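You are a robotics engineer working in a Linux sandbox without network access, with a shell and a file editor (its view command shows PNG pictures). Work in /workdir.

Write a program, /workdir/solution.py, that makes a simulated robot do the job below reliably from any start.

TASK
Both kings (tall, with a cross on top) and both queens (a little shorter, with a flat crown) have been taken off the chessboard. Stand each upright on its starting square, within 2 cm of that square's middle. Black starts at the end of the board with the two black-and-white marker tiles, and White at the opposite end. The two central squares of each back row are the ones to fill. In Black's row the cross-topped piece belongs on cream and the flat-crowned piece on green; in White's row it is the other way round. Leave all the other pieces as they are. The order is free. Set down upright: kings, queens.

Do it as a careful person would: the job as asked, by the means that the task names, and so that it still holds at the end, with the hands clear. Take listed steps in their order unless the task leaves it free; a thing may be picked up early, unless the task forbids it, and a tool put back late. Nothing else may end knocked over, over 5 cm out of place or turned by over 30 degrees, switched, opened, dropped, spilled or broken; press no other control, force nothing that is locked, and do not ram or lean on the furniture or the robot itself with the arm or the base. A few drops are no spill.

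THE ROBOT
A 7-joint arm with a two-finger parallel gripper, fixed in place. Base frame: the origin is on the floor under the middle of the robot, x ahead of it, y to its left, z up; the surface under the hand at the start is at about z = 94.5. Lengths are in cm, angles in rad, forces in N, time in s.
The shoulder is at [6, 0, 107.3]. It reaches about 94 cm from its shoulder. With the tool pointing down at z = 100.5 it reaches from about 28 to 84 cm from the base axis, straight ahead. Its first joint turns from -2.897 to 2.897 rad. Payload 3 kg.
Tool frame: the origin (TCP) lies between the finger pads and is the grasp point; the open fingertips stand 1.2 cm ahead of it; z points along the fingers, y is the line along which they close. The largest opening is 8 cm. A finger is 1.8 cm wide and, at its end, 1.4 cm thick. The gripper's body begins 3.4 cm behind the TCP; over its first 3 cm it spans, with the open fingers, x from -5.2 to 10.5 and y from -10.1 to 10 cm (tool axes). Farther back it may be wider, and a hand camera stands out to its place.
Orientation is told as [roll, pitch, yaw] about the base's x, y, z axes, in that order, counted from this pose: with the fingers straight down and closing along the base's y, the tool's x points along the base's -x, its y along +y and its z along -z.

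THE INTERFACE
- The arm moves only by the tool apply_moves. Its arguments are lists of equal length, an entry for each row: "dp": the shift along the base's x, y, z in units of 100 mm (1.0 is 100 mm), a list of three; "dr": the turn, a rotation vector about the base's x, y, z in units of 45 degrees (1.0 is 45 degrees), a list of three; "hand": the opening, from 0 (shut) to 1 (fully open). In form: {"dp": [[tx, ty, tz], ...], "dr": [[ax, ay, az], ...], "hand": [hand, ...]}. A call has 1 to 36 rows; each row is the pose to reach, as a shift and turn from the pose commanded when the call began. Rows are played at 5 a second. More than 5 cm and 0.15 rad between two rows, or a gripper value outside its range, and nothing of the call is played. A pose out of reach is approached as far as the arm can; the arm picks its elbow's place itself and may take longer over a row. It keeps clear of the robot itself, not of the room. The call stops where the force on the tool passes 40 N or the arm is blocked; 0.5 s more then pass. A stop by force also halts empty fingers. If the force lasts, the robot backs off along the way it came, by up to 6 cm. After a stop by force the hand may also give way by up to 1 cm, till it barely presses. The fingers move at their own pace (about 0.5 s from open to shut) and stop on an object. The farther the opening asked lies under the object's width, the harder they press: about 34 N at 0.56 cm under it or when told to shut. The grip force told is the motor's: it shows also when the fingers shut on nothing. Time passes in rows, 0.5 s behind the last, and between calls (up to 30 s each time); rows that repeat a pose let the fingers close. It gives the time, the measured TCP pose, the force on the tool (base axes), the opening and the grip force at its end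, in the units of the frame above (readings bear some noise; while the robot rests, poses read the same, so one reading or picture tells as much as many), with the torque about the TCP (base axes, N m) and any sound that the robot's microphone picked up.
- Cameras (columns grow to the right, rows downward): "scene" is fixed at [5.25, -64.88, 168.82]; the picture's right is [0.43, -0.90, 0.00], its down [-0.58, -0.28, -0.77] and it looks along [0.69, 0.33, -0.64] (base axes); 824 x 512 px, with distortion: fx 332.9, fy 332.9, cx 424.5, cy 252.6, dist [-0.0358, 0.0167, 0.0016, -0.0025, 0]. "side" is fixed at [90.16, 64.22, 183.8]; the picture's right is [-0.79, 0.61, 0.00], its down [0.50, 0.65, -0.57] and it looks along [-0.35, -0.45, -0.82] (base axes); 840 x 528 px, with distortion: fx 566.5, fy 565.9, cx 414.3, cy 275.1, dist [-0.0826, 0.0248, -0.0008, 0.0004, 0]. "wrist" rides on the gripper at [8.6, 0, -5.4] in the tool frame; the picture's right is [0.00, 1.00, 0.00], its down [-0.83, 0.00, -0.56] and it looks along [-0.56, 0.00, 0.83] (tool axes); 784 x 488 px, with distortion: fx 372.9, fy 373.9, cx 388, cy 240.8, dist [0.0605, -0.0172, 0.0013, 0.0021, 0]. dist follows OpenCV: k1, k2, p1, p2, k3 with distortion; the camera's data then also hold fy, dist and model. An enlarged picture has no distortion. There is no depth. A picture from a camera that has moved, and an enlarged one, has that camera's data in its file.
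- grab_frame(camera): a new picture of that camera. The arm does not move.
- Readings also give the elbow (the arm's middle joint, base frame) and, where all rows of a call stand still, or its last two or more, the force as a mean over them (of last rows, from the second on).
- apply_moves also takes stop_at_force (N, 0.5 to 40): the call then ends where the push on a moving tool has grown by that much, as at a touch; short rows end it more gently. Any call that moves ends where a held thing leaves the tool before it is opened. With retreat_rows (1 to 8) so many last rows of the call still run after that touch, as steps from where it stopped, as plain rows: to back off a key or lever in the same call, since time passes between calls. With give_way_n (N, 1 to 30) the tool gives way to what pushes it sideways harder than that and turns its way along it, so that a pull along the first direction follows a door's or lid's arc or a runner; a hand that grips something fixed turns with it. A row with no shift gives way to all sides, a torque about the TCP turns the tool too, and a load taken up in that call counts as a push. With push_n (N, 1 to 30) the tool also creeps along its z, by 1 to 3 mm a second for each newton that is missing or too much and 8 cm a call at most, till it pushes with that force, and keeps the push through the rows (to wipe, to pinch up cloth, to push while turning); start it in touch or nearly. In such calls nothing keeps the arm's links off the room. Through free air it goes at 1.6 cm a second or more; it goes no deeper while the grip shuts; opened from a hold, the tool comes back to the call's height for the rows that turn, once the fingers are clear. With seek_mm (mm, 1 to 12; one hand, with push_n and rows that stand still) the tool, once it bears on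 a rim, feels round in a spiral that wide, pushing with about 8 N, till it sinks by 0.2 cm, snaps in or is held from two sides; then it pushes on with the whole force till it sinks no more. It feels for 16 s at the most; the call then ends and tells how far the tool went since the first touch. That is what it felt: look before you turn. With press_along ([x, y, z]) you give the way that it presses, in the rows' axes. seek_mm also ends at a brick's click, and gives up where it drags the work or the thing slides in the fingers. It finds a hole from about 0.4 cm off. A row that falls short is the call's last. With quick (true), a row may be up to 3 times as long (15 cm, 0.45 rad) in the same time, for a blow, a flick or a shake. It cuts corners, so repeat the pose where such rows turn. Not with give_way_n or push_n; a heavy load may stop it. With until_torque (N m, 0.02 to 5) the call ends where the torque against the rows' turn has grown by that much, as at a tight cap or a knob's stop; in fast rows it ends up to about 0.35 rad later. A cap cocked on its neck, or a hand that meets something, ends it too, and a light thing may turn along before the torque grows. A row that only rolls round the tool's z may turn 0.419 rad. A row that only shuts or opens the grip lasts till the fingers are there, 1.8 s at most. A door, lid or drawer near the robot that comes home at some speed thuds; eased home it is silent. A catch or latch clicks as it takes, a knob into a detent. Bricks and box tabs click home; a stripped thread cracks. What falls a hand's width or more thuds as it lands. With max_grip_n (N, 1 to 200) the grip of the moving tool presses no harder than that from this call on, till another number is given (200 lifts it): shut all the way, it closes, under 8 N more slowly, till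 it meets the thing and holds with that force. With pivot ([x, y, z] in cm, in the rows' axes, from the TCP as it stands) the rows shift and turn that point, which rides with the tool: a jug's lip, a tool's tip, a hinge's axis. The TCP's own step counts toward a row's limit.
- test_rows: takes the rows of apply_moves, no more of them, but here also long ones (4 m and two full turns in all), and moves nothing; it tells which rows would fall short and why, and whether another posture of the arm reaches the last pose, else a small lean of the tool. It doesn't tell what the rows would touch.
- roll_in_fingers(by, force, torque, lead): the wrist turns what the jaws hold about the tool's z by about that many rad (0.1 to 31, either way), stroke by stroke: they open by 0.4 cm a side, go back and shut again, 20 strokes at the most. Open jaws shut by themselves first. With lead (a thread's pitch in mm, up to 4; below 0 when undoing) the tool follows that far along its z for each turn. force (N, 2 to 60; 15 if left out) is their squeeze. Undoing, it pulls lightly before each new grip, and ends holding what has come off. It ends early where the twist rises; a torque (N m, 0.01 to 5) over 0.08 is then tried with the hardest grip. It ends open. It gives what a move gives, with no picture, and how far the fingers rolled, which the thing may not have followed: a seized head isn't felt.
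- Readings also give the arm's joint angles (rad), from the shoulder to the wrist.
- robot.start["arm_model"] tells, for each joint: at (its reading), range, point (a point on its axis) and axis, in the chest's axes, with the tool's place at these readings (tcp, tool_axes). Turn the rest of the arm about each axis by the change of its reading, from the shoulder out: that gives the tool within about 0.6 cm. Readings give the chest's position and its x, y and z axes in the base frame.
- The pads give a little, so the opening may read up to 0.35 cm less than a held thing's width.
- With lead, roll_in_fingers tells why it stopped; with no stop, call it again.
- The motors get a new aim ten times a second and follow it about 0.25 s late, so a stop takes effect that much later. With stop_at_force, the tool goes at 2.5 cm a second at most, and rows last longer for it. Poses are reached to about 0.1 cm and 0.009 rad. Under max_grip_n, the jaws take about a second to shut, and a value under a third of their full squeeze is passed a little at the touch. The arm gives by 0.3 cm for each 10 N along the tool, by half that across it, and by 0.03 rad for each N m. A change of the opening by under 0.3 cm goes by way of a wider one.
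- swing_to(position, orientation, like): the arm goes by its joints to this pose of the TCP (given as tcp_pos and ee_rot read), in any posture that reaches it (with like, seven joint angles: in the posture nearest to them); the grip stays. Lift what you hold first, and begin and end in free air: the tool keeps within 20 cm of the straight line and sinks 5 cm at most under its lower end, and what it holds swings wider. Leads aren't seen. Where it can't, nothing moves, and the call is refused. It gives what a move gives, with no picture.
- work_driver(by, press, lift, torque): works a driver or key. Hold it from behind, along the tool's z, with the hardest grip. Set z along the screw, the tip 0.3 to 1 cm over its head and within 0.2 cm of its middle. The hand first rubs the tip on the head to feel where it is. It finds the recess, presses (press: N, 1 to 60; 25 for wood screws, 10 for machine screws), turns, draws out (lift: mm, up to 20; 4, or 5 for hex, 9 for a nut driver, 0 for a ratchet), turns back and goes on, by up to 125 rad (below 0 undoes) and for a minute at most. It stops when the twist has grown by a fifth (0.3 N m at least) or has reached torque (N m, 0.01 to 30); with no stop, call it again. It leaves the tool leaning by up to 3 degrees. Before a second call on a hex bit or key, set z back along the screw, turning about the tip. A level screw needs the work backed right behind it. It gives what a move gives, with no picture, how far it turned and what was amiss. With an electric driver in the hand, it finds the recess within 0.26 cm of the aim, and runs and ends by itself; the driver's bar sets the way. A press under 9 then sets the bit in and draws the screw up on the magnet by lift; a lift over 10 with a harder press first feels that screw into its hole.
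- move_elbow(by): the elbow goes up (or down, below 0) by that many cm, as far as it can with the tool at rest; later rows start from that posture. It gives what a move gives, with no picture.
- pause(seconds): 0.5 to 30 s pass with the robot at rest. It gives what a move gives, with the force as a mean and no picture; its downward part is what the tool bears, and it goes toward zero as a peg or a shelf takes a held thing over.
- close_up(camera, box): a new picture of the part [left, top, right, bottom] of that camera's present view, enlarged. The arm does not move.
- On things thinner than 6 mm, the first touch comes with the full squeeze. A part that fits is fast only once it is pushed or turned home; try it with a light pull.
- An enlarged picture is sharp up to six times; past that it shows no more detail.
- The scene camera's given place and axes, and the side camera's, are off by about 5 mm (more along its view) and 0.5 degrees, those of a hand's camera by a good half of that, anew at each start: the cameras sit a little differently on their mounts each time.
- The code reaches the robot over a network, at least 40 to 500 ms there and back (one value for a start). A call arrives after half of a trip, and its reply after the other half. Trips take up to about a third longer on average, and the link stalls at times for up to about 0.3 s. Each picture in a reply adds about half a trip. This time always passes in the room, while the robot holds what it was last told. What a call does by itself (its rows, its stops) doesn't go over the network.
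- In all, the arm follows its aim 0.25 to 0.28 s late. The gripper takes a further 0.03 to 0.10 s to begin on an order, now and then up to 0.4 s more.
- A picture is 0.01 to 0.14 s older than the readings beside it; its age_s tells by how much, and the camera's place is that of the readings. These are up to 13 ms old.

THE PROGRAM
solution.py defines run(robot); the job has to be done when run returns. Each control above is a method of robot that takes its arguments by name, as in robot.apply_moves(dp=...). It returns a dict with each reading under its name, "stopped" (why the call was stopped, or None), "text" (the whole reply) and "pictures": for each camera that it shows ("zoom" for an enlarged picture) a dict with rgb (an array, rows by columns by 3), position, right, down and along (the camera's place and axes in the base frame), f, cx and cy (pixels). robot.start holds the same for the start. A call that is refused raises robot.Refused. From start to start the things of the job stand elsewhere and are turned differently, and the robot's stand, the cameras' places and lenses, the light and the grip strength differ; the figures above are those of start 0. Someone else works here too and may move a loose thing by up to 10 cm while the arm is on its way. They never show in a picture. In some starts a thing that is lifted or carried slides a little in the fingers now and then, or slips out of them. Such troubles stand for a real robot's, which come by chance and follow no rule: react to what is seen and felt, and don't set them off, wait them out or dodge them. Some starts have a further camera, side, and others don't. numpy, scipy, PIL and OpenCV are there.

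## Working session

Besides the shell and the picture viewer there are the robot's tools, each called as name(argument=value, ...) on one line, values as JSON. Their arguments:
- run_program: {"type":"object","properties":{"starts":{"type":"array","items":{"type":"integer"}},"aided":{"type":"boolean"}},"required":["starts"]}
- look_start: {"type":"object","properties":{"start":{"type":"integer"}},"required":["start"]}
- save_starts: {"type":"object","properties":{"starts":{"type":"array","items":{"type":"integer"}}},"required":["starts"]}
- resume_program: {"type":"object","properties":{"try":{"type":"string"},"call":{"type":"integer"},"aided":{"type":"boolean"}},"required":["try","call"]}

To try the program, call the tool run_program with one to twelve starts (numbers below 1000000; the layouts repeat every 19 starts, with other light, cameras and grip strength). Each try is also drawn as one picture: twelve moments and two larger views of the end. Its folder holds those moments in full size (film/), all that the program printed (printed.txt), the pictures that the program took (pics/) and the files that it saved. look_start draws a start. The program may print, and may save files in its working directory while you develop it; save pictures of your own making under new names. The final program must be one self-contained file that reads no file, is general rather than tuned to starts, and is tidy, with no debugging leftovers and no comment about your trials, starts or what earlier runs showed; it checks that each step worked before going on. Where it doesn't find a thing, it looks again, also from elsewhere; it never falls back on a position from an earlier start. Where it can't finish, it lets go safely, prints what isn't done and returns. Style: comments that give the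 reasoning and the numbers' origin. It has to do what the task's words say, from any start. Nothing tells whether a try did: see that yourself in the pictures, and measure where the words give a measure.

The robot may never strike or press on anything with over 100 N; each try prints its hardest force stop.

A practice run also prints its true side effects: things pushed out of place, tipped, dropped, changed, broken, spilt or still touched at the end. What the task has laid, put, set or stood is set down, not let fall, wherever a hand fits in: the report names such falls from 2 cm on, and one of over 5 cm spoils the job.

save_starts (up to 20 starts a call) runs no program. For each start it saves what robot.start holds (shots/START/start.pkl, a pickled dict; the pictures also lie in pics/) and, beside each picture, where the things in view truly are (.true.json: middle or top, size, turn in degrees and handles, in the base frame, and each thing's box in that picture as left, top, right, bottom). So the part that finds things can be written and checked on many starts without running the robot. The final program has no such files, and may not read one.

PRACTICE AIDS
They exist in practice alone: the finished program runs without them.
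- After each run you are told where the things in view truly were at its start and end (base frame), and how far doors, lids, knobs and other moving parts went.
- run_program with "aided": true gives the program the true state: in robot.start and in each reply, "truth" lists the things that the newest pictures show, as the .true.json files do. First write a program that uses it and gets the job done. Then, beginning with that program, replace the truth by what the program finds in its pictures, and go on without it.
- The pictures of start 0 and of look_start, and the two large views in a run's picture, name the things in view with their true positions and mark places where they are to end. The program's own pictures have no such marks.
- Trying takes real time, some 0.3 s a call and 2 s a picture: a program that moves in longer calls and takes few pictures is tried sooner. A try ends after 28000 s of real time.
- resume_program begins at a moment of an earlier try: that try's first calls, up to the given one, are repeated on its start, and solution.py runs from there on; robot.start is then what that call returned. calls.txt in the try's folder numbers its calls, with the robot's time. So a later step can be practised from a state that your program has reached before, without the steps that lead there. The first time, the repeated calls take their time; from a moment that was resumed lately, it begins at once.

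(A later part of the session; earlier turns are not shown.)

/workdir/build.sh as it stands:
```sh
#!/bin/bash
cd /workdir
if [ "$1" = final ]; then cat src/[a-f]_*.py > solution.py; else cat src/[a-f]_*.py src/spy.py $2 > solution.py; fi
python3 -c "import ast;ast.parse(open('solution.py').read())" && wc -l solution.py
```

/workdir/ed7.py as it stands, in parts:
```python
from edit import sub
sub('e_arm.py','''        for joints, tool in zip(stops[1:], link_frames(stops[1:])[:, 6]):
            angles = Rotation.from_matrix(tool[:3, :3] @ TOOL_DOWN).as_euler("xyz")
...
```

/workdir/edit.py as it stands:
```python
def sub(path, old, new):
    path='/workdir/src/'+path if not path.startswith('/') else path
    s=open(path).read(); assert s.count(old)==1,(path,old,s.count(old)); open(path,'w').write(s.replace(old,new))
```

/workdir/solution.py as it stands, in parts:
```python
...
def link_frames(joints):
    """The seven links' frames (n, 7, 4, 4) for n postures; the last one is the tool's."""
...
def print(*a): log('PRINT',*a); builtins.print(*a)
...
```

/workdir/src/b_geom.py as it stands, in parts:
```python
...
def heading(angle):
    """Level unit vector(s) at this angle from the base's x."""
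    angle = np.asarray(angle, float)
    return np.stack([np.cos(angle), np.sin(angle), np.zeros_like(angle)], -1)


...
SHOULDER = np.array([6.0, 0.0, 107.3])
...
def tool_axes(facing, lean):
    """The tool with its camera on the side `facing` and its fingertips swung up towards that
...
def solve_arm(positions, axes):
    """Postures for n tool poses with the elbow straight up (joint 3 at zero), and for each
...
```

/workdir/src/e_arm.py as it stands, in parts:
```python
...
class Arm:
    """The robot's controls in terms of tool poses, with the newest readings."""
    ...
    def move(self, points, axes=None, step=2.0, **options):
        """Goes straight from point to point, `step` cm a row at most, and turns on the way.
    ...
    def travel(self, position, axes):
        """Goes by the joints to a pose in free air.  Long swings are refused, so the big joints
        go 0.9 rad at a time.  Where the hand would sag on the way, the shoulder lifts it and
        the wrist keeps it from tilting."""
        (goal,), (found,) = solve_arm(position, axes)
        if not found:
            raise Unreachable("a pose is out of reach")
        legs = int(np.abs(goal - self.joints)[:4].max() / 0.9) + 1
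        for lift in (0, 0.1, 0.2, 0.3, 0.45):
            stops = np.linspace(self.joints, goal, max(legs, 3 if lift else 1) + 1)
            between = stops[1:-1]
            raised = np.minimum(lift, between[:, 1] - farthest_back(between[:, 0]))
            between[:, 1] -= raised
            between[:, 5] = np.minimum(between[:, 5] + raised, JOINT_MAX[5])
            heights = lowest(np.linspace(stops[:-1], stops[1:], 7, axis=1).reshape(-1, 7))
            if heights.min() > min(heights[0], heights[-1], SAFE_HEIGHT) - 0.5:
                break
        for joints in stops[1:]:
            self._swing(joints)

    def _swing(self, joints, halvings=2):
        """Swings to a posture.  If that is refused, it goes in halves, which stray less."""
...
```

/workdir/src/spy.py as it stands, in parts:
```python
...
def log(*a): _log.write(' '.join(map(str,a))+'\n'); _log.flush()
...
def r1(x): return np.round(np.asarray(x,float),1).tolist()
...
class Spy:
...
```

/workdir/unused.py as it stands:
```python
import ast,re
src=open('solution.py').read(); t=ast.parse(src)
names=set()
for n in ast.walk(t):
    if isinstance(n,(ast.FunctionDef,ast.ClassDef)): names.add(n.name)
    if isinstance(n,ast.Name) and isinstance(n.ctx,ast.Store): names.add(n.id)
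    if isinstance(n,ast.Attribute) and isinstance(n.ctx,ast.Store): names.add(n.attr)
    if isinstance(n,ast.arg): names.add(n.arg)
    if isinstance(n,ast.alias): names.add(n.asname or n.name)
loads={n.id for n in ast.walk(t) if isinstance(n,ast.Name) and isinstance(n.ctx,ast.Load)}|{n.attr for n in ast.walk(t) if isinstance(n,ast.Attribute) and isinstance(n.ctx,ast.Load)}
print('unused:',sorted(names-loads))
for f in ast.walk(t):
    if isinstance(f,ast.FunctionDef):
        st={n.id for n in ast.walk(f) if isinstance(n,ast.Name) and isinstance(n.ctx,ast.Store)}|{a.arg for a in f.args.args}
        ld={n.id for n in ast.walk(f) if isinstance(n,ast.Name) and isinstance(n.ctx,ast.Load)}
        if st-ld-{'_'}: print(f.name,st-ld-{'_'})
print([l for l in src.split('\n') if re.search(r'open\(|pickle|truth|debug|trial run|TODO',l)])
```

resume_program(try="runs/031_start310", call=177)

```text
start 310: the program ran to its end; ended at 567 s after 70 calls; force stops 0; side effects: black queen tipped; picture: runs/034_start310/film.png
truly, at the start (base frame, cm): chess king middle [85.8, -2.9, 99.3], turned 93.0 degrees; square e8 top [61.5, 37.8, 98.1], turned 1.0 degrees; chess queen middle [91.5, -3.8, 98.8], turned -90.0 degrees; square d8 top [57.6, 37.7, 98.1], turned 1.0 degrees; chess king middle [82.0, -10.2, 99.3], turned 141.0 degrees; square e1 top [62.0, 10.3, 98.1], turned 1.0 degrees; chess queen middle [55.0, -5.0, 98.8], turned 0.0 degrees; square d1 top [58.1, 10.2, 98.1], turned 1.0 degrees; chess rook middle [45.7, 37.5, 101.7], turned 90.0 degrees; chess pawn middle [45.9, 33.5, 101.1], turned -16.0 degrees; chess knight middle [50.0, 37.4, 101.9], turned -50.0 degrees; chess pawn middle [50.1, 33.6, 101.1], turned -156.0 degrees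; chess bishop middle [53.7, 37.7, 102.0], turned -37.0 degrees; chess pawn middle [53.9, 26.0, 101.1], turned -27.0 degrees; chess pawn middle [46.2, 14.1, 101.1], turned -74.0 degrees; chess pawn middle [57.8, 29.9, 101.1], turned -158.0 degrees
truly, at the end (base frame, cm): chess king middle [69.7, -6.4, 99.3], turned 93.0 degrees; square e8 top [61.5, 37.8, 98.1], turned 1.0 degrees; chess queen middle [47.3, -7.7, 95.9], turned -152.0 degrees; square d8 top [57.6, 37.7, 98.1], turned 1.0 degrees; chess king middle [76.6, -13.5, 99.3], turned 141.0 degrees; square e1 top [62.0, 10.3, 98.1], turned 1.0 degrees; chess queen middle [58.0, 10.2, 102.4], turned -57.0 degrees; square d1 top [58.1, 10.2, 98.1], turned 1.0 degrees; chess knight middle [50.0, 10.2, 101.9], turned 150.0 degrees; chess rook middle [46.3, 10.0, 101.7], turned -118.0 degrees; chess bishop middle [54.3, 10.2, 102.0], turned -179.0 degrees; chess pawn middle [50.3, 14.0, 101.1], turned -176.0 degrees; chess pawn middle [46.2, 14.1, 101.1], turned -74.0 degrees; chess pawn middle [54.1, 14.1, 101.1], turned -2.0 degrees; chess bishop middle [65.9, 10.4, 102.0], turned 81.0 degrees; chess pawn middle [66.0, 14.3, 101.1], turned -169.0 degrees
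truly, parts that move: clock start key slides from 0 (shut) to 2 (open) mm: -0 at the start, -0 to -0 on the way, -0 at the end; clock lever turns from -4 (shut) to 4 (open) degrees: -3.5 at the start, -3.5 to -3.5 on the way, -3.5 at the end; top drawer slides from 0 (shut) to 300 (open) mm: 0 at the start, 0 to 0 on the way, 0 at the end; clock reset key slides from 0 (shut) to 2 (open) mm: -0 at the start, -0 to -0 on the way, -0 at the end
```

```bash
cd /workdir && grep -vE "^   MOVED" runs/034_start310/log.txt | sed -E 's/([0-9]\.[0-9]{2})[0-9]+/\1/g' | cut -c1-330
```

```text
STATE [ 48.68  -3.17 116.82] [ 0.04 -0.41  0.02  2.26 -0.34  1.32  1.71 ] 1.49 [[-0.1, 10.0, 0.0], [9.4, 0.1, -3.3], [-3.3, -0.0, -9.4]]
IK (array([[ 0.07, -0.41,  0.        ,  2.26, -0.34 ,
         1.32 ,  1.71]]), array([ True]))
TRY [55, -12] [6.7, 75.0] [ 0.07 -0.66  0.    2.74 -1.68  0.83 -1.12]
     ! 6 swing_to 417.4 [48.71, -3.24, 116.84] w 0.07 ['heard: thud', 'stopped: the held thing left the tool; the commanded pose is now the measured one']
FAILED a swing ended early (the held thing left the tool; the commanded pose is now the measured one)
TRY [55, -12] [6.7, 85.0] [-0.01 -0.72  0.    2.82 -2.06  0.76 -0.87]
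TRY [55, -12] [6.7, -50.0] [-0.4  -0.63  0.    2.64  0.98  0.62 -1.36]
TRY [50, -8] [6.7, 75.0] [-0.79 -0.63  0.    2.71  1.4   1.33  1.09]
TRY [50, -8] [6.7, 85.0] [-0.85 -0.58  0.    2.75  1.54  1.47  0.98]
TRY [50, -8] [6.7, -50.0] [-0.39 -0.85  0.    2.78  0.91  0.71 -1.31]
TRY [62, -16] [6.7, 75.0] [-0.15 -0.44  0.    2.54 -1.94  0.57 -0.98]
TRY [62, -16] [6.7, 85.0] [-0.09 -0.43  0.    2.59 -2.16  0.76 -0.77]
TRY [62, -16] [6.7, -50.0] [-0.28 -0.41  0.    2.62  0.    0.06 -0.  ]
TRY [70, -18] [6.7, 75.0] [ 0.05 -0.    0.    2.12 -1.54  1.09 -1.09]
TRY [70, -18] [6.7, 85.0] [-0.04 -0.13  0.    2.31 -2.01  0.9  -0.84]
TRY [70, -18] [6.7, -50.0] [-0.27 -0.16  0.    2.37  0.    0.05 -0.  ]
TRY [45, -15] [6.7, 75.0] [ 0.31 -0.72  0.    2.77 -1.36  1.4  -1.11]
TRY [45, -15] [6.7, 85.0] [-1.11 -0.67  0.    2.81  1.49  1.53  1.  ]
TRY [45, -15] [6.7, -50.0] [-0.79 -0.8   0.    2.7   0.95  1.08 -1.62]
DONE
```

```bash
cd /workdir && cat > src/x_swing3.py <<'EOF'
def run(real):
    robot=Spy(real); arm=Arm(robot)
    arm.move([np.r_[arm.position[:2],130]],step=4)
    for a in (1.1,-1.2,1.2):
        pos=np.r_[(SHOULDER+62*heading(a))[:2],132]; j=solve_arm(pos,tool_axes(a,0))[0][0]
        arm._swing(j); log('AT',r1(arm.position-pos),robot.n)
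EOF
./build.sh dev src/x_swing3.py
```

```text
1507 solution.py
```

run_program(starts=[2], aided=true)

```text
start 2: the program ran to its end; ended at 17 s after 4 calls; force stops 0; side effects: none; picture: runs/035_start2/film.png
truly, at the start (base frame, cm): chess king middle [99.6, 3.6, 99.3], turned -89.0 degrees; square e8 top [49.3, 42.8, 98.1], turned 1.0 degrees; chess queen middle [92.5, 4.5, 98.8], turned -35.0 degrees; square d8 top [45.4, 42.7, 98.1], turned 1.0 degrees; chess king middle [59.0, -21.8, 99.3], turned -81.0 degrees; square e1 top [49.8, 15.3, 98.1], turned 1.0 degrees; chess queen middle [61.6, -16.1, 98.8], turned -173.0 degrees; square d1 top [45.9, 15.2, 98.1], turned 1.0 degrees; chess pawn middle [34.0, 19.1, 101.1], turned -74.0 degrees; chess rook middle [34.1, 15.0, 101.7], turned -118.0 degrees; chess knight middle [37.8, 15.2, 101.9], turned 150.0 degrees; chess pawn middle [38.1, 19.0, 101.1], turned -176.0 degrees; chess pawn middle [41.9, 19.1, 101.1], turned -2.0 degrees; chess bishop middle [42.1, 15.2, 102.0], turned -179.0 degrees; chess pawn middle [41.7, 31.0, 101.1], turned -27.0 degrees; chess pawn middle [45.8, 27.1, 101.1], turned -26.0 degrees
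truly, at the end (base frame, cm): chess king middle [99.6, 3.6, 99.3], turned -89.0 degrees; square e8 top [49.3, 42.8, 98.1], turned 1.0 degrees; chess queen middle [92.5, 4.5, 98.8], turned -35.0 degrees; square d8 top [45.4, 42.7, 98.1], turned 1.0 degrees; chess king middle [59.0, -21.8, 99.3], turned -81.0 degrees; square e1 top [49.8, 15.3, 98.1], turned 1.0 degrees; chess queen middle [61.6, -16.1, 98.8], turned -173.0 degrees; square d1 top [45.9, 15.2, 98.1], turned 1.0 degrees; perforated basket middle [33.3, 68.4, 102.0], turned 17.0 degrees; chess rook middle [33.5, 42.5, 101.7], turned 90.0 degrees; chess knight middle [37.8, 42.4, 101.9], turned -50.0 degrees; chess bishop middle [41.5, 42.7, 102.0], turned -37.0 degrees; chess pawn middle [33.7, 38.5, 101.1], turned -16.0 degrees; chess pawn middle [37.9, 38.6, 101.1], turned -156.0 degrees; chess bishop middle [53.3, 42.8, 102.0], turned 120.0 degrees; chess pawn middle [49.3, 38.7, 101.1], turned -87.0 degrees
```

```bash
cd /workdir && sed -E 's/([0-9]\.[0-9]{2})[0-9]+/\1/g' runs/035_start2/log.txt | cut -c1-300; ./build.sh final && python3 unused.py && awk 'length>100{print FNR": "length}' solution.py
```

```text
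AT [-0.0, -0.0, -0.0] 2
AT [-0.0, -0.0, -0.0] 3
AT [-0.1, 0.0, -0.1] 4
1432 solution.py
unused: ['_', '__init__', 'run']
[]
```

```bash
cd /workdir && python3 - <<'EOF'
from edit import sub
sub('e_arm.py','''        """Goes by the joints to a pose in free air.  Long swings are refused, so the big joints
        go 0.9 rad at a time.  Where the hand would sag on the way, the shoulder lifts it and
        the wrist keeps it from tilting."""''','''        """Goes by the joints to a pose in free air.  A long swing may stray or be refused, so
        the big joints go 0.9 rad at a time.  Where the hand would sag on the way, the shoulder
        lifts it and the wrist keeps it from tilting."""''')
EOF
./build.sh final && python3 - <<'EOF'
import numpy as np, solution as S
class Stub:
    class Refused(Exception): pass
    def __init__(s,limit): s.j=np.array([0,0.1,0,1.8,0,1.3,0.]); s.limit=limit; s.n=[]; s.start=s.reply()
    def reply(s):
        T=S.link_frames(s.j)[0,6]
        return {'tcp_pos':T[:3,3],'ee_rot':S.Rotation.from_matrix(T[:3,:3]@S.TOOL_DOWN).as_euler('xyz'),'joint angles':s.j,'gripper_width':8.0,'stopped':None,'text':''}
    def swing_to(s,position,orientation,like):
        if np.abs(np.array(like)-s.j).max()>s.limit: s.n.append('refused'); raise s.Refused('no way')
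        s.j=np.array(like); s.n.append(round(s.j[0],2)); return s.reply()
for limit in (1,0.5,0.25,0.1):
    r=Stub(limit); a=S.Arm(r)
    try: a._swing(r.j+[0.8,0,0,0,0,0,0]); print(limit,'ok',r.n)
    except S.Unreachable as e: print(limit,e,r.n)
EOF
python3 unused.py; awk 'length>100{print FNR": "length}' solution.py; rm -rf __pycache__; cp solution.py bak/final_036.py
```

```text
1432 solution.py
1 ok [np.float64(0.8)]
0.5 ok ['refused', np.float64(0.4), np.float64(0.8)]
0.25 ok ['refused', 'refused', np.float64(0.2), np.float64(0.4), 'refused', np.float64(0.6), np.float64(0.8)]
0.1 a move was refused (no way) ['refused', 'refused', 'refused']
unused: ['_', '__init__', 'run']
[]
```

run_program(starts=[314,315,316,317,318,319,320,321,322,608])

```text
start 314: the program ran to its end; ended at 316 s after 133 calls; force stops 0; side effects: none; picture: runs/036_start314/film.png
truly, at the start (base frame, cm): chess king middle [75.0, -7.1, 99.3], turned 36.0 degrees; square e8 top [53.6, 42.8, 98.1], turned 1.0 degrees; chess queen middle [79.0, -0.3, 98.8], turned 91.0 degrees; square d8 top [49.7, 42.7, 98.1], turned 1.0 degrees; chess king middle [62.0, -7.0, 99.3], turned -176.0 degrees; square e1 top [54.1, 15.3, 98.1], turned 1.0 degrees; chess queen middle [48.2, -5.8, 98.8], turned -150.0 degrees; square d1 top [50.2, 15.2, 98.1], turned 1.0 degrees; chess knight middle [42.1, 15.2, 101.9], turned 150.0 degrees; chess rook middle [38.4, 15.0, 101.7], turned -118.0 degrees; chess bishop middle [46.4, 15.2, 102.0], turned -179.0 degrees; chess pawn middle [42.4, 19.0, 101.1], turned -176.0 degrees; chess pawn middle [38.3, 19.1, 101.1], turned -74.0 degrees; chess pawn middle [46.2, 19.1, 101.1], turned -2.0 degrees; chess bishop middle [58.0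, 15.4, 102.0], turned 81.0 degrees; chess pawn middle [58.1, 19.3, 101.1], turned -169.0 degrees
truly, at the end (base frame, cm): chess king middle [53.6, 42.6, 102.9], turned 39.0 degrees; square e8 top [53.6, 42.8, 98.1], turned 1.0 degrees; chess queen middle [49.8, 42.5, 102.4], turned -119.0 degrees; square d8 top [49.7, 42.7, 98.1], turned 1.0 degrees; chess king middle [54.0, 15.3, 102.9], turned 153.0 degrees; square e1 top [54.1, 15.3, 98.1], turned 1.0 degrees; chess queen middle [50.1, 15.1, 102.4], turned -176.0 degrees; square d1 top [50.2, 15.2, 98.1], turned 1.0 degrees; chess knight middle [42.1, 15.2, 101.9], turned 150.0 degrees; chess bishop middle [46.4, 15.2, 102.0], turned -179.0 degrees; chess rook middle [38.4, 15.0, 101.7], turned -118.0 degrees; chess pawn middle [42.4, 19.0, 101.1], turned -176.0 degrees; chess pawn middle [46.2, 19.1, 101.1], turned -2.0 degrees; chess pawn middle [38.3, 19.1, 101.1], turned -74.0 degrees; chess bishop middle [58.0, 15.4, 102.0], turned 81.0 degrees; chess pawn middle [58.1, 19.3, 101.1], turned -169.0 degrees
truly, parts that move: clock start key slides from 0 (shut) to 2 (open) mm: -0 at the start, -0 to -0 on the way, -0 at the end; clock lever turns from -4 (shut) to 4 (open) degrees: -3.5 at the start, -3.5 to -3.5 on the way, -3.5 at the end

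start 315: the program ran to its end; ended at 476 s after 198 calls; force stops 0; side effects: none; picture: runs/036_start315/film.png
truly, at the start (base frame, cm): chess king middle [77.4, 9.5, 99.3], turned 175.0 degrees; square e8 top [73.3, 47.8, 98.1], turned 1.0 degrees; chess queen middle [81.0, -14.8, 98.8], turned -10.0 degrees; square d8 top [69.4, 47.7, 98.1], turned 1.0 degrees; chess king middle [83.8, -2.6, 99.3], turned -89.0 degrees; square e1 top [73.8, 20.3, 98.1], turned 1.0 degrees; chess queen middle [53.7, 0.7, 98.8], turned -92.0 degrees; square d1 top [69.9, 20.2, 98.1], turned 1.0 degrees; chess rook middle [58.1, 20.0, 101.7], turned -118.0 degrees; chess pawn middle [58.0, 24.1, 101.1], turned -74.0 degrees; chess knight middle [61.8, 20.2, 101.9], turned 150.0 degrees; chess pawn middle [62.1, 24.0, 101.1], turned -176.0 degrees; chess bishop middle [66.1, 20.2, 102.0], turned -179.0 degrees; chess pawn middle [65.9, 24.1, 101.1], turned -2.0 degrees; chess pawn middle [65.7, 36.0, 101.1], turned -27.0 degrees; chess pawn middle [69.8, 32.1, 101.1], turned -26.0 degrees
truly, at the end (base frame, cm): chess king middle [73.2, 47.8, 102.9], turned -157.0 degrees; square e8 top [73.3, 47.8, 98.1], turned 1.0 degrees; chess queen middle [69.5, 47.7, 102.4], turned 4.0 degrees; square d8 top [69.4, 47.7, 98.1], turned 1.0 degrees; chess king middle [73.8, 20.3, 102.9], turned -109.0 degrees; square e1 top [73.8, 20.3, 98.1], turned 1.0 degrees; chess queen middle [69.7, 19.9, 102.5], turned -126.0 degrees; square d1 top [69.9, 20.2, 98.1], turned 1.0 degrees; chess knight middle [61.8, 47.4, 101.9], turned -50.0 degrees; chess pawn middle [61.9, 43.6, 101.1], turned -156.0 degrees; chess pawn middle [57.7, 43.5, 101.1], turned -16.0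 degrees; chess rook middle [57.5, 47.5, 101.7], turned 90.0 degrees; chess bishop middle [65.5, 47.7, 102.0], turned -37.0 degrees; chess pawn middle [65.7, 36.0, 101.1], turned -27.0 degrees; chess pawn middle [69.6, 39.9, 101.1], turned -158.0 degrees; chess pawn middle [69.8, 32.1, 101.1], turned -26.0 degrees
truly, parts that move: top drawer slides from 0 (shut) to 300 (open) mm: 0 at the start, 0 to 0 on the way, 0 at the end; clock start key slides from 0 (shut) to 2 (open) mm: -0 at the start, -0 to -0 on the way, -0 at the end; clock reset key slides from 0 (shut) to 2 (open) mm: -0 at the start, -0 to -0 on the way, -0 at the end; clock lever turns from -4 (shut) to 4 (open) degrees: -3.5 at the start, -3.5 to -3.5 on the way, -3.5 at the end
Setback: a move ended early (stopped in row 12: the held thing left the tool; the commanded pose is now the measured one).

start 316: the program ran to its end; ended at 345 s after 149 calls; force stops 0; side effects: none; picture: runs/036_start316/film.png
truly, at the start (base frame, cm): chess king middle [92.3, -3.0, 99.3], turned 64.0 degrees; square e8 top [56.3, 52.8, 98.1], turned 1.0 degrees; chess queen middle [74.0, 10.0, 98.8], turned 0.0 degrees; square d8 top [52.4, 52.7, 98.1], turned 1.0 degrees; chess king middle [56.6, -13.4, 99.3], turned 61.0 degrees; square e1 top [56.8, 25.3, 98.1], turned 1.0 degrees; chess queen middle [37.8, -6.1, 98.8], turned -177.0 degrees; square d1 top [52.9, 25.2, 98.1], turned 1.0 degrees; chess pawn middle [41.0, 29.1, 101.1], turned -74.0 degrees; chess rook middle [41.1, 25.0, 101.7], turned -118.0 degrees; chess knight middle [44.8, 25.2, 101.9], turned 150.0 degrees; chess pawn middle [45.1, 29.0, 101.1], turned -176.0 degrees; chess pawn middle [40.7, 48.5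, 101.1], turned -16.0 degrees; chess pawn middle [48.9, 29.1, 101.1], turned -2.0 degrees; chess bishop middle [49.1, 25.2, 102.0], turned -179.0 degrees; chess pawn middle [48.7, 41.0, 101.1], turned -27.0 degrees
truly, at the end (base frame, cm): chess king middle [56.4, 52.7, 102.9], turned 137.0 degrees; square e8 top [56.3, 52.8, 98.1], turned 1.0 degrees; chess queen middle [52.7, 52.7, 102.4], turned 131.0 degrees; square d8 top [52.4, 52.7, 98.1], turned 1.0 degrees; chess king middle [56.6, 25.7, 102.9], turned 39.0 degrees; square e1 top [56.8, 25.3, 98.1], turned 1.0 degrees; chess queen middle [52.7, 25.3, 102.4], turned 149.0 degrees; square d1 top [52.9, 25.2, 98.1], turned 1.0 degrees; chess pawn middle [48.7, 41.0, 101.1], turned -27.0 degrees; chess pawn middle [52.6, 44.9, 101.1], turned -158.0 degrees; chess knight middle [44.8, 52.4, 101.9], turned -50.0 degrees; chess pawn middle [44.9, 48.6, 101.1], turned -156.0 degrees; chess bishop middle [48.5, 52.7, 102.0], turned -37.0 degrees; chess pawn middle [52.8, 37.1, 101.1], turned -26.0 degrees; chess pawn middle [40.7, 48.5, 101.1], turned -16.0 degrees; chess pawn middle [56.3, 48.7, 101.1], turned -87.0 degrees
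truly, parts that move: top drawer slides from 0 (shut) to 300 (open) mm: 0 at the start, 0 to 0 on the way, 0 at the end; clock start key slides from 0 (shut) to 2 (open) mm: -0 at the start, -0 to -0 on the way, -0 at the end; clock lever turns from -4 (shut) to 4 (open) degrees: -3.5 at the start, -3.5 to -3.5 on the way, -3.5 at the end; clock reset key slides from 0 (shut) to 2 (open) mm: -0 at the start, -0 to -0 on the way, -0 at the end; middle drawer slides from 0 (shut) to 300 (open) mm: 0 at the start, 0 to 0 on the way, 0 at the end

start 317: the program ran to its end; ended at 451 s after 204 calls; force stops 0; side effects: none; picture: runs/036_start317/film.png
truly, at the start (base frame, cm): chess king middle [98.1, -5.5, 99.3], turned 155.0 degrees; square e8 top [75.5, 52.8, 98.1], turned 1.0 degrees; chess queen middle [54.4, -0.1, 98.8], turned 91.0 degrees; square d8 top [71.6, 52.7, 98.1], turned 1.0 degrees; chess king middle [74.6, 2.2, 99.3], turned 126.0 degrees; square e1 top [76.0, 25.3, 98.1], turned 1.0 degrees; chess queen middle [51.1, 6.4, 98.8], turned 0.0 degrees; square d1 top [72.1, 25.2, 98.1], turned 1.0 degrees; chess rook middle [60.3, 25.0, 101.7], turned -118.0 degrees; chess knight middle [64.0, 25.2, 101.9], turned 150.0 degrees; chess pawn middle [60.2, 29.1, 101.1], turned -74.0 degrees; chess pawn middle [64.3, 29.0, 101.1], turned -176.0 degrees; chess bishop middle [68.3, 25.2, 102.0], turned -179.0 degrees; chess pawn middle [68.1, 29.1, 101.1], turned -2.0 degrees; chess pawn middle [67.9, 41.0, 101.1], turned -27.0 degrees; chess pawn middle [72.0, 37.1, 101.1], turned -26.0 degrees
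truly, at the end (base frame, cm): chess king middle [75.5, 52.7, 102.9], turned -150.0 degrees; square e8 top [75.5, 52.8, 98.1], turned 1.0 degrees; chess queen middle [71.8, 52.8, 102.4], turned 75.0 degrees; square d8 top [71.6, 52.7, 98.1], turned 1.0 degrees; chess king middle [76.0, 25.3, 102.9], turned -96.0 degrees; square e1 top [76.0, 25.3, 98.1], turned 1.0 degrees; chess queen middle [72.5, 25.4, 102.4], turned 108.0 degrees; square d1 top [72.1, 25.2, 98.1], turned 1.0 degrees; chess knight middle [64.0, 52.4, 101.9], turned -50.0 degrees; chess pawn middle [64.1, 48.6, 101.1], turned -156.0 degrees; chess pawn middle [59.9, 48.5, 101.1], turned -16.0 degrees; chess rook middle [59.7, 52.5, 101.7], turned 90.0 degrees; chess bishop middle [67.7, 52.7, 102.0], turned -37.0 degrees; chess pawn middle [67.9, 41.0, 101.1], turned -27.0 degrees; chess pawn middle [71.8, 44.9, 101.1], turned -158.0 degrees; chess pawn middle [72.0, 37.1, 101.1], turned -26.0 degrees
truly, parts that move: top drawer slides from 0 (shut) to 300 (open) mm: 0 at the start, 0 to 0 on the way, 0 at the end; clock start key slides from 0 (shut) to 2 (open) mm: -0 at the start, -0 to -0 on the way, -0 at the end; clock lever turns from -4 (shut) to 4 (open) degrees: -3.5 at the start, -3.5 to -3.5 on the way, -3.5 at the end; clock reset key slides from 0 (shut) to 2 (open) mm: -0 at the start, -0 to -0 on the way, -0 at the end
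Setback: a move ended early (stopped in row 12: the held thing left the tool; the commanded pose is now the measured one).

start 318: the program ran to its end; ended at 350 s after 165 calls; force stops 0; side effects: none; picture: runs/036_start318/film.png
truly, at the start (base frame, cm): chess king middle [82.4, -1.1, 99.3], turned 97.0 degrees; square e8 top [55.0, 42.8, 98.1], turned 1.0 degrees; chess queen middle [91.3, 2.1, 98.8], turned -173.0 degrees; square d8 top [51.1, 42.7, 98.1], turned 1.0 degrees; chess king middle [65.9, -19.9, 99.3], turned 12.0 degrees; square e1 top [55.5, 15.3, 98.1], turned 1.0 degrees; chess queen middle [39.8, -12.8, 98.8], turned 90.0 degrees; square d1 top [51.6, 15.2, 98.1], turned 1.0 degrees; chess pawn middle [39.7, 19.1, 101.1], turned -74.0 degrees; chess rook middle [39.8, 15.0, 101.7], turned -118.0 degrees; chess knight middle [43.5, 15.2, 101.9], turned 150.0 degrees; chess pawn middle [43.8, 19.0, 101.1], turned -176.0 degrees; chess pawn middle [47.6, 19.1, 101.1], turned -2.0 degrees; chess pawn middle [47.4, 31.0, 101.1], turned -27.0 degrees; chess pawn middle [39.4, 38.5, 101.1], turned -16.0 degrees; chess bishop middle [47.8, 15.2, 102.0], turned -179.0 degrees
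truly, at the end (base frame, cm): chess king middle [54.9, 42.6, 102.9], turned 97.0 degrees; square e8 top [55.0, 42.8, 98.1], turned 1.0 degrees; chess queen middle [51.4, 42.7, 102.4], turned -88.0 degrees; square d8 top [51.1, 42.7, 98.1], turned 1.0 degrees; chess king middle [55.4, 15.2, 102.9], turned 3.0 degrees; square e1 top [55.5, 15.3, 98.1], turned 1.0 degrees; chess queen middle [51.3, 15.2, 102.4], turned 70.0 degrees; square d1 top [51.6, 15.2, 98.1], turned 1.0 degrees; chess knight middle [43.5, 42.4, 101.9], turned -50.0 degrees; chess pawn middle [47.4, 31.0, 101.1], turned -27.0 degrees; chess pawn middle [43.6, 38.6, 101.1], turned -156.0 degrees; chess bishop middle [47.2, 42.7, 102.0], turned -37.0 degrees; chess pawn middle [51.3, 34.9, 101.1], turned -158.0 degrees; chess pawn middle [39.4, 38.5, 101.1], turned -16.0 degrees; chess rook middle [39.2, 42.5, 101.7], turned 90.0 degrees; chess pawn middle [55.0, 38.7, 101.1], turned -87.0 degrees
truly, parts that move: top drawer slides from 0 (shut) to 300 (open) mm: 0 at the start, 0 to 0 on the way, 0 at the end; clock lever turns from -4 (shut) to 4 (open) degrees: -3.5 at the start, -3.5 to -3.5 on the way, -3.5 at the end; clock start key slides from 0 (shut) to 2 (open) mm: -0 at the start, -0 to -0 on the way, -0 at the end; clock reset key slides from 0 (shut) to 2 (open) mm: -0 at the start, -0 to -0 on the way, -0 at the end; middle drawer slides from 0 (shut) to 300 (open) mm: 0 at the start, 0 to 0 on the way, 0 at the end

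start 319: the program ran to its end; ended at 335 s after 136 calls; force stops 0; side effects: none; picture: runs/036_start319/film.png
truly, at the start (base frame, cm): chess king middle [71.4, 28.6, 99.3], turned -76.0 degrees; square e8 top [57.2, -47.0, 98.1], turned 136.0 degrees; chess queen middle [72.9, 1.3, 98.8], turned -42.0 degrees; square d8 top [60.0, -49.7, 98.1], turned 136.0 degrees; chess king middle [76.2, 6.2, 99.3], turned -1.0 degrees; square e1 top [76.3, -27.2, 98.1], turned 136.0 degrees; chess queen middle [91.9, -21.2, 98.8], turned 135.0 degrees; square d1 top [79.1, -30.0, 98.1], turned 136.0 degrees; chess pawn middle [65.1, -21.9, 101.1], turned 0.0 degrees; chess rook middle [67.9, -19.2, 101.7], turned 65.0 degrees; chess pawn middle [68.0, -24.6, 101.1], turned -135.0 degrees; chess pawn middle [51.5, -35.9, 101.1], turned 101.0 degrees; chess knight middle [67.9, -30.1, 101.9], turned -165.0 degrees; chess rook middle [48.8, -38.9, 101.7], turned -174.0 degrees; chess pawn middle [70.6, -27.2, 101.1], turned -34.0 degrees; chess pawn middle [54.2, -38.8, 101.1], turned 154.0 degrees
truly, at the end (base frame, cm): chess king middle [57.2, -47.0, 102.9], turned -52.0 degrees; square e8 top [57.2, -47.0, 98.1], turned 136.0 degrees; chess queen middle [60.0, -49.6, 102.4], turned -100.0 degrees; square d8 top [60.0, -49.7, 98.1], turned 136.0 degrees; chess king middle [76.4, -27.2, 102.9], turned 62.0 degrees; square e1 top [76.3, -27.2, 98.1], turned 136.0 degrees; chess queen middle [79.2, -29.9, 102.4], turned 87.0 degrees; square d1 top [79.1, -30.0, 98.1], turned 136.0 degrees; chess knight middle [67.9, -30.1, 101.9], turned -165.0 degrees; chess pawn middle [68.1, -35.6, 101.1], turned -167.0 degrees; chess pawn middle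 [70.6, -27.2, 101.1], turned -34.0 degrees; chess pawn middle [68.0, -24.6, 101.1], turned -135.0 degrees; chess pawn middle [70.8, -38.4, 101.1], turned 109.0 degrees; chess bishop middle [73.5, -24.6, 102.0], turned -144.0 degrees; chess pawn middle [65.1, -21.9, 101.1], turned 0.0 degrees; chess rook middle [67.9, -19.2, 101.7], turned 65.0 degrees
truly, parts that move: submit key slides from 0 (shut) to 1 (open) mm: -0 at the start, -0 to -0 on the way, -0 at the end; new game key slides from 0 (shut) to 1 (open) mm: -0 at the start, -0 to -0 on the way, -0 at the end; console power button slides from 0 (shut) to 2 (open) mm: -0 at the start, -0 to -0 on the way, -0 at the end; clock lever turns from -4 (shut) to 4 (open) degrees: -3.5 at the start, -3.5 to -3.5 on the way, -3.5 at the end; clock start key slides from 0 (shut) to 2 (open) mm: -0 at the start, -0 to -0 on the way, -0 at the end; clock reset key slides from 0 (shut) to 2 (open) mm: -0 at the start, -0 to -0 on the way, -0 at the end; emergency stop button slides from 0 (shut) to 6 (open) mm: 0 at the start, 0 to 0 on the way, 0 at the end

start 320: the program ran to its end; ended at 294 s after 140 calls; force stops 0; side effects: none; picture: runs/036_start320/film.png
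truly, at the start (base frame, cm): chess king middle [67.9, -5.7, 99.3], turned -52.0 degrees; square e8 top [48.7, 42.8, 98.1], turned 1.0 degrees; chess queen middle [80.2, 2.0, 98.8], turned 89.0 degrees; square d8 top [44.8, 42.7, 98.1], turned 1.0 degrees; chess king middle [62.0, 0.0, 99.3], turned 0.0 degrees; square e1 top [49.2, 15.3, 98.1], turned 1.0 degrees; chess queen middle [44.9, -19.0, 98.8], turned -43.0 degrees; square d1 top [45.3, 15.2, 98.1], turned 1.0 degrees; chess knight middle [37.2, 15.2, 101.9], turned 150.0 degrees; chess bishop middle [41.5, 15.2, 102.0], turned -179.0 degrees; chess rook middle [33.5, 15.0, 101.7], turned -118.0 degrees; chess bishop middle [53.1, 15.4, 102.0], turned 81.0 degrees; chess pawn middle [37.5, 19.0, 101.1], turned -176.0 degrees; chess pawn middle [41.3, 19.1, 101.1], turned -2.0 degrees; chess pawn middle [33.4, 19.1, 101.1], turned -74.0 degrees; chess pawn middle [53.2, 19.3, 101.1], turned -169.0 degrees
truly, at the end (base frame, cm): chess king middle [48.9, 42.8, 102.9], turned 35.0 degrees; square e8 top [48.7, 42.8, 98.1], turned 1.0 degrees; chess queen middle [44.9, 42.6, 102.4], turned -152.0 degrees; square d8 top [44.8, 42.7, 98.1], turned 1.0 degrees; chess king middle [49.2, 15.0, 102.9], turned -90.0 degrees; square e1 top [49.2, 15.3, 98.1], turned 1.0 degrees; chess queen middle [45.1, 15.2, 102.4], turned -71.0 degrees; square d1 top [45.3, 15.2, 98.1], turned 1.0 degrees; chess knight middle [37.2, 15.2, 101.9], turned 150.0 degrees; chess bishop middle [41.5, 15.2, 102.0], turned -179.0 degrees; chess rook middle [33.5, 15.0, 101.7], turned -118.0 degrees; chess pawn middle [37.5, 19.0, 101.1], turned -176.0 degrees; chess pawn middle [41.3, 19.1, 101.1], turned -2.0 degrees; chess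 pawn middle [33.4, 19.1, 101.1], turned -74.0 degrees; chess bishop middle [53.1, 15.4, 102.0], turned 81.0 degrees; chess pawn middle [53.2, 19.3, 101.1], turned -169.0 degrees
truly, parts that move: clock start key slides from 0 (shut) to 2 (open) mm: -0 at the start, -0 to -0 on the way, -0 at the end; clock lever turns from -4 (shut) to 4 (open) degrees: -3.5 at the start, -3.5 to -3.5 on the way, -3.5 at the end; clock reset key slides from 0 (shut) to 2 (open) mm: -0 at the start, -0 to -0 on the way, -0 at the end; top drawer slides from 0 (shut) to 300 (open) mm: 0 at the start, 0 to 0 on the way, 0 at the end

start 321: the program ran to its end; ended at 312 s after 154 calls; force stops 0; side effects: none; picture: runs/036_start321/film.png
truly, at the start (base frame, cm): chess king middle [89.4, -10.1, 99.3], turned -89.0 degrees; square e8 top [58.6, 42.8, 98.1], turned 1.0 degrees; chess queen middle [83.5, -20.6, 98.8], turned -45.0 degrees; square d8 top [54.7, 42.7, 98.1], turned 1.0 degrees; chess king middle [56.0, -12.6, 99.3], turned 179.0 degrees; square e1 top [59.1, 15.3, 98.1], turned 1.0 degrees; chess queen middle [49.8, 3.9, 98.8], turned -74.0 degrees; square d1 top [55.2, 15.2, 98.1], turned 1.0 degrees; chess pawn middle [43.3, 19.1, 101.1], turned -74.0 degrees; chess rook middle [43.4, 15.0, 101.7], turned -118.0 degrees; chess pawn middle [43.0, 38.5, 101.1], turned -16.0 degrees; chess pawn middle [47.4, 19.0, 101.1], turned -176.0 degrees; chess knight middle [47.1, 15.2, 101.9], turned 150.0 degrees; chess rook middle [42.8, 42.5, 101.7], turned 90.0 degrees; chess pawn middle [47.2, 38.6, 101.1], turned -156.0 degrees; chess pawn middle [51.0, 31.0, 101.1], turned -27.0 degrees
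truly, at the end (base frame, cm): chess king middle [58.5, 42.7, 102.9], turned -88.0 degrees; square e8 top [58.6, 42.8, 98.1], turned 1.0 degrees; chess queen middle [54.7, 42.7, 102.4], turned 101.0 degrees; square d8 top [54.7, 42.7, 98.1], turned 1.0 degrees; chess king middle [58.9, 15.4, 102.9], turned 164.0 degrees; square e1 top [59.1, 15.3, 98.1], turned 1.0 degrees; chess queen middle [54.9, 15.1, 102.4], turned -152.0 degrees; square d1 top [55.2, 15.2, 98.1], turned 1.0 degrees; chess knight middle [47.1, 15.2, 101.9], turned 150.0 degrees; chess bishop middle [51.4, 15.2, 102.0], turned -179.0 degrees; chess rook middle [43.4, 15.0, 101.7], turned -118.0 degrees; chess pawn middle [47.4, 19.0, 101.1], turned -176.0 degrees; chess pawn middle [51.2, 19.1, 101.1], turned -2.0 degrees; chess pawn middle [43.3, 19.1, 101.1], turned -74.0 degrees; chess bishop middle [63.0, 15.4, 102.0], turned 81.0 degrees; chess pawn middle [63.1, 19.3, 101.1], turned -169.0 degrees
truly, parts that move: top drawer slides from 0 (shut) to 300 (open) mm: 0 at the start, 0 to 0 on the way, 0 at the end; clock start key slides from 0 (shut) to 2 (open) mm: -0 at the start, -0 to -0 on the way, -0 at the end; clock reset key slides from 0 (shut) to 2 (open) mm: -0 at the start, -0 to -0 on the way, -0 at the end; clock lever turns from -4 (shut) to 4 (open) degrees: -3.5 at the start, -3.5 to -3.5 on the way, -3.5 at the end

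start 322: the program ran to its end; ended at 317 s after 147 calls; force stops 0; side effects: none; picture: runs/036_start322/film.png
truly, at the start (base frame, cm): chess king middle [89.8, 10.9, 99.3], turned 0.0 degrees; square e8 top [64.8, 56.6, 98.1], turned 1.0 degrees; chess queen middle [95.6, 4.8, 98.8], turned -145.0 degrees; square d8 top [60.9, 56.5, 98.1], turned 1.0 degrees; chess king middle [69.8, -4.7, 99.3], turned 81.0 degrees; square e1 top [65.3, 29.1, 98.1], turned 1.0 degrees; chess queen middle [40.6, 9.8, 98.8], turned 160.0 degrees; square d1 top [61.3, 29.0, 98.1], turned 1.0 degrees; top drawer middle [49.2, -13.6, 80.8], slid to 0.0 (shut 0.0, open 30.0)
truly, at the end (base frame, cm): chess king middle [64.7, 56.6, 102.9], turned 36.0 degrees; square e8 top [64.8, 56.6, 98.1], turned 1.0 degrees; chess queen middle [61.0, 56.6, 102.4], turned -84.0 degrees; square d8 top [60.9, 56.5, 98.1], turned 1.0 degrees; chess king middle [65.1, 29.3, 102.9], turned 52.0 degrees; square e1 top [65.3, 29.1, 98.1], turned 1.0 degrees; chess queen middle [61.1, 29.1, 102.4], turned 98.0 degrees; square d1 top [61.3, 29.0, 98.1], turned 1.0 degrees; chess pawn middle [57.2, 44.8, 101.1], turned -27.0 degrees; chess knight middle [53.3, 56.2, 101.9], turned -50.0 degrees; chess pawn middle [61.0, 48.7, 101.1], turned -158.0 degrees; chess pawn middle [53.3, 52.4, 101.1], turned -156.0 degrees; chess bishop middle [57.0, 56.5, 102.0], turned -37.0 degrees; chess pawn middle [49.2, 52.3, 101.1], turned -16.0 degrees; chess rook middle [49.0, 56.3, 101.7], turned 90.0 degrees; chess pawn middle [64.8, 52.5, 101.1], turned -87.0 degrees
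truly, parts that move: top drawer slides from 0 (shut) to 300 (open) mm: 0 at the start, 0 to 0 on the way, 0 at the end; clock start key slides from 0 (shut) to 2 (open) mm: -0 at the start, -0 to -0 on the way, -0 at the end; clock lever turns from -4 (shut) to 4 (open) degrees: -3.5 at the start, -3.5 to -3.5 on the way, -3.5 at the end; clock reset key slides from 0 (shut) to 2 (open) mm: -0 at the start, -0 to -0 on the way, -0 at the end

start 608: the program ran to its end; ended at 308 s after 145 calls; force stops 0; side effects: none; picture: runs/036_start608/film.png
truly, at the start (base frame, cm): chess king middle [65.0, 1.5, 99.3], turned 122.0 degrees; square e8 top [63.9, 52.1, 98.1], turned 1.0 degrees; chess queen middle [85.9, -6.6, 98.8], turned -3.0 degrees; square d8 top [60.0, 52.0, 98.1], turned 1.0 degrees; chess king middle [43.5, 1.6, 99.3], turned 5.0 degrees; square e1 top [64.4, 24.6, 98.1], turned 1.0 degrees; chess queen middle [53.9, -0.5, 98.8], turned 154.0 degrees; square d1 top [60.5, 24.5, 98.1], turned 1.0 degrees; chess rook middle [48.7, 24.3, 101.7], turned -118.0 degrees; chess pawn middle [48.6, 28.4, 101.1], turned -74.0 degrees; chess knight middle [52.4, 24.5, 101.9], turned 150.0 degrees; chess pawn middle [52.7, 28.3, 101.1], turned -176.0 degrees; chess bishop middle [56.7, 24.5, 102.0], turned -179.0 degrees; chess pawn middle [56.5, 28.4, 101.1], turned -2.0 degrees; chess pawn middle [56.3, 40.3, 101.1], turned -27.0 degrees; chess pawn middle [48.3, 47.8, 101.1], turned -16.0 degrees
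truly, at the end (base frame, cm): chess king middle [64.1, 51.9, 102.9], turned 118.0 degrees; square e8 top [63.9, 52.1, 98.1], turned 1.0 degrees; chess queen middle [60.1, 51.9, 102.4], turned 72.0 degrees; square d8 top [60.0, 52.0, 98.1], turned 1.0 degrees; chess king middle [64.3, 24.7, 102.9], turned -34.0 degrees; square e1 top [64.4, 24.6, 98.1], turned 1.0 degrees; chess queen middle [60.4, 24.6, 102.4], turned 119.0 degrees; square d1 top [60.5, 24.5, 98.1], turned 1.0 degrees; chess knight middle [52.4, 24.5, 101.9], turned 150.0 degrees; chess bishop middle [56.7, 24.5, 102.0], turned -179.0 degrees; chess rook middle [48.7, 24.3, 101.7], turned -118.0 degrees; chess pawn middle [56.5, 28.4, 101.1], turned -2.0 degrees; chess pawn middle [52.7, 28.3, 101.1], turned -176.0 degrees; chess pawn middle [48.6, 28.4, 101.1], turned -74.0 degrees; chess bishop middle [68.3, 24.7, 102.0], turned 81.0 degrees; chess pawn middle [68.4, 28.6, 101.1], turned -169.0 degrees
truly, parts that move: clock start key slides from 0 (shut) to 2 (open) mm: -0 at the start, -0 to -0 on the way, -0 at the end; clock reset key slides from 0 (shut) to 2 (open) mm: -0 at the start, -0 to -0 on the way, -0 at the end; top drawer slides from 0 (shut) to 300 (open) mm: 0 at the start, 0 to 0 on the way, 0 at the end; clock lever turns from -4 (shut) to 4 (open) degrees: -3.5 at the start, -3.5 to -3.5 on the way, -3.5 at the end
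```

View /workdir/runs/036_start315/film.png

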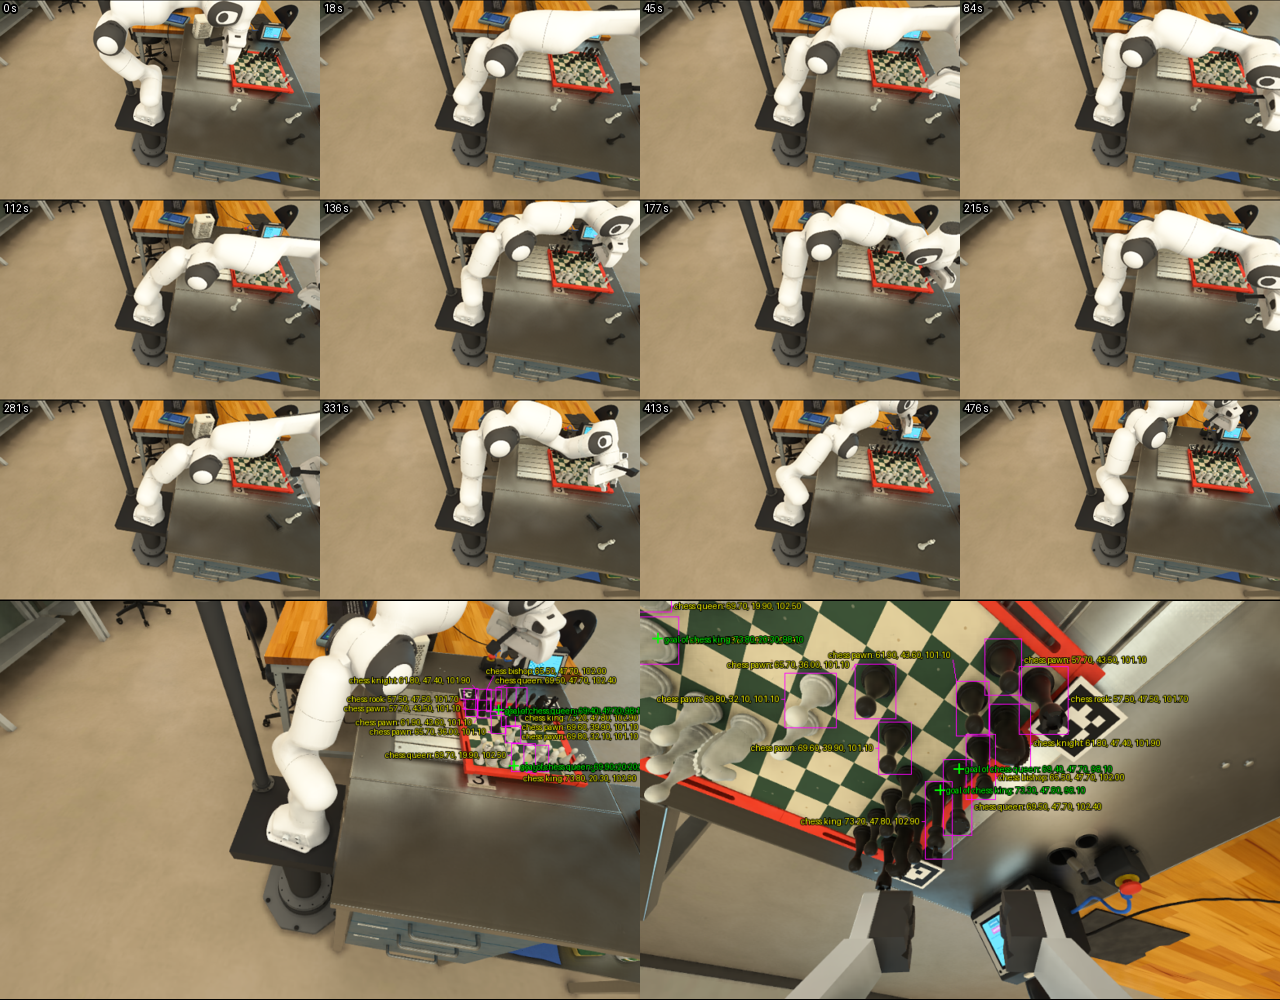

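View /workdir/runs/036_start317/film.png

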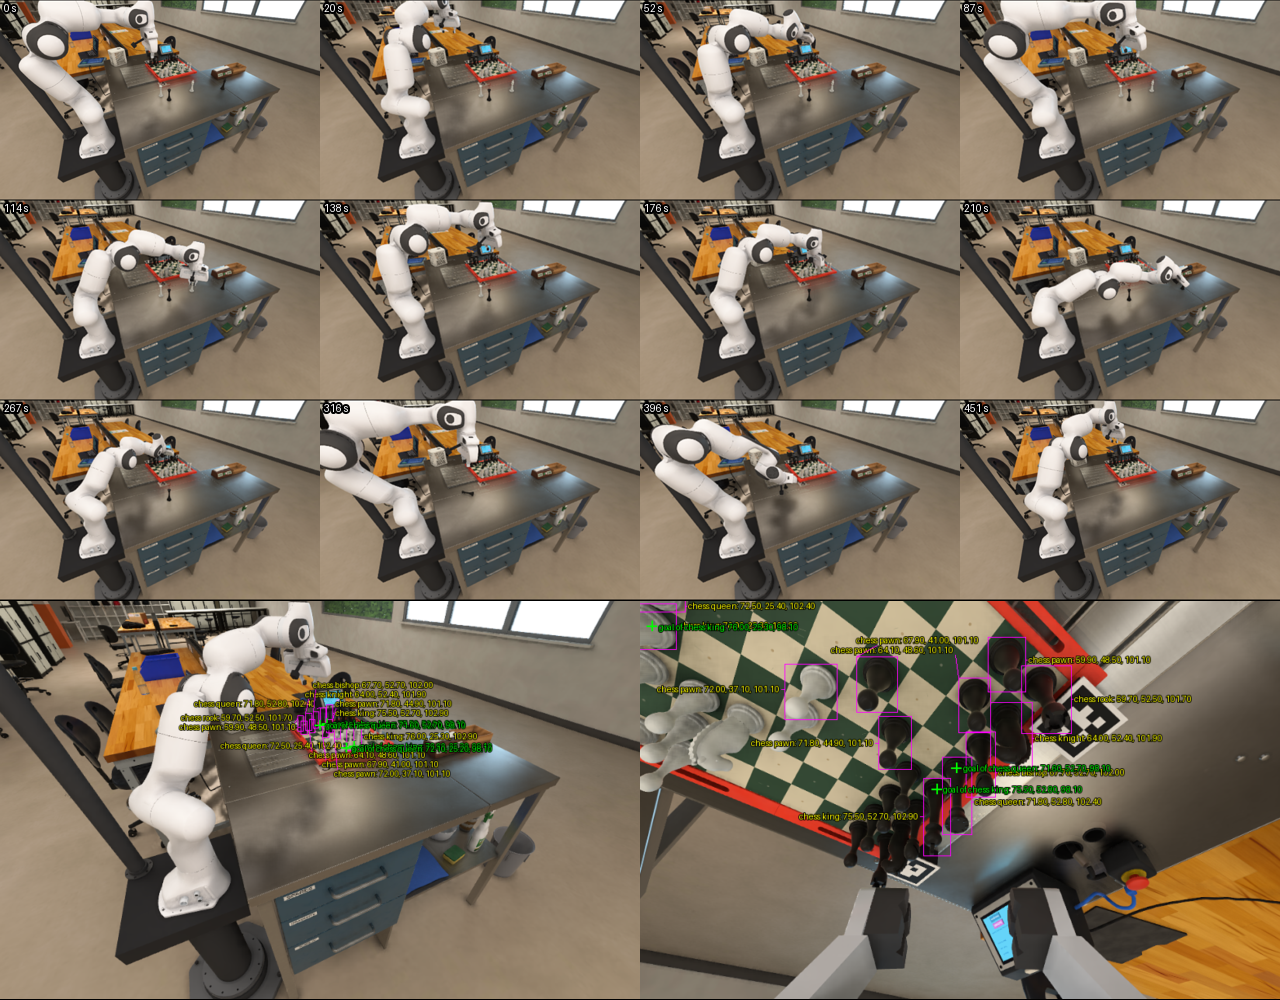

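```bash
cd /workdir && cmp solution.py runs/036_start315/solution.py && echo same; for k in 314 315 316 317 318 319 320 321 322 608; do echo "$k: $(cat runs/036_start$k/printed.txt | cut -c1-90)"; done; ls runs/036_start315/pics | wc -l; ls runs/036_start315/film
```

```text
same
314: 
315: Setback: a move ended early (stopped in row 12: the held thing left the tool; the commande
316: 
317: Setback: a move ended early (stopped in row 12: the held thing left the tool; the commande
318: 
319: 
320: 
321: 
322: 
608: 
134
00_0s.png
01_18s.png
02_45s.png
03_84s.png
04_112s.png
05_136s.png
06_177s.png
07_215s.png
08_281s.png
09_331s.png
10_413s.png
11_476s.png
```

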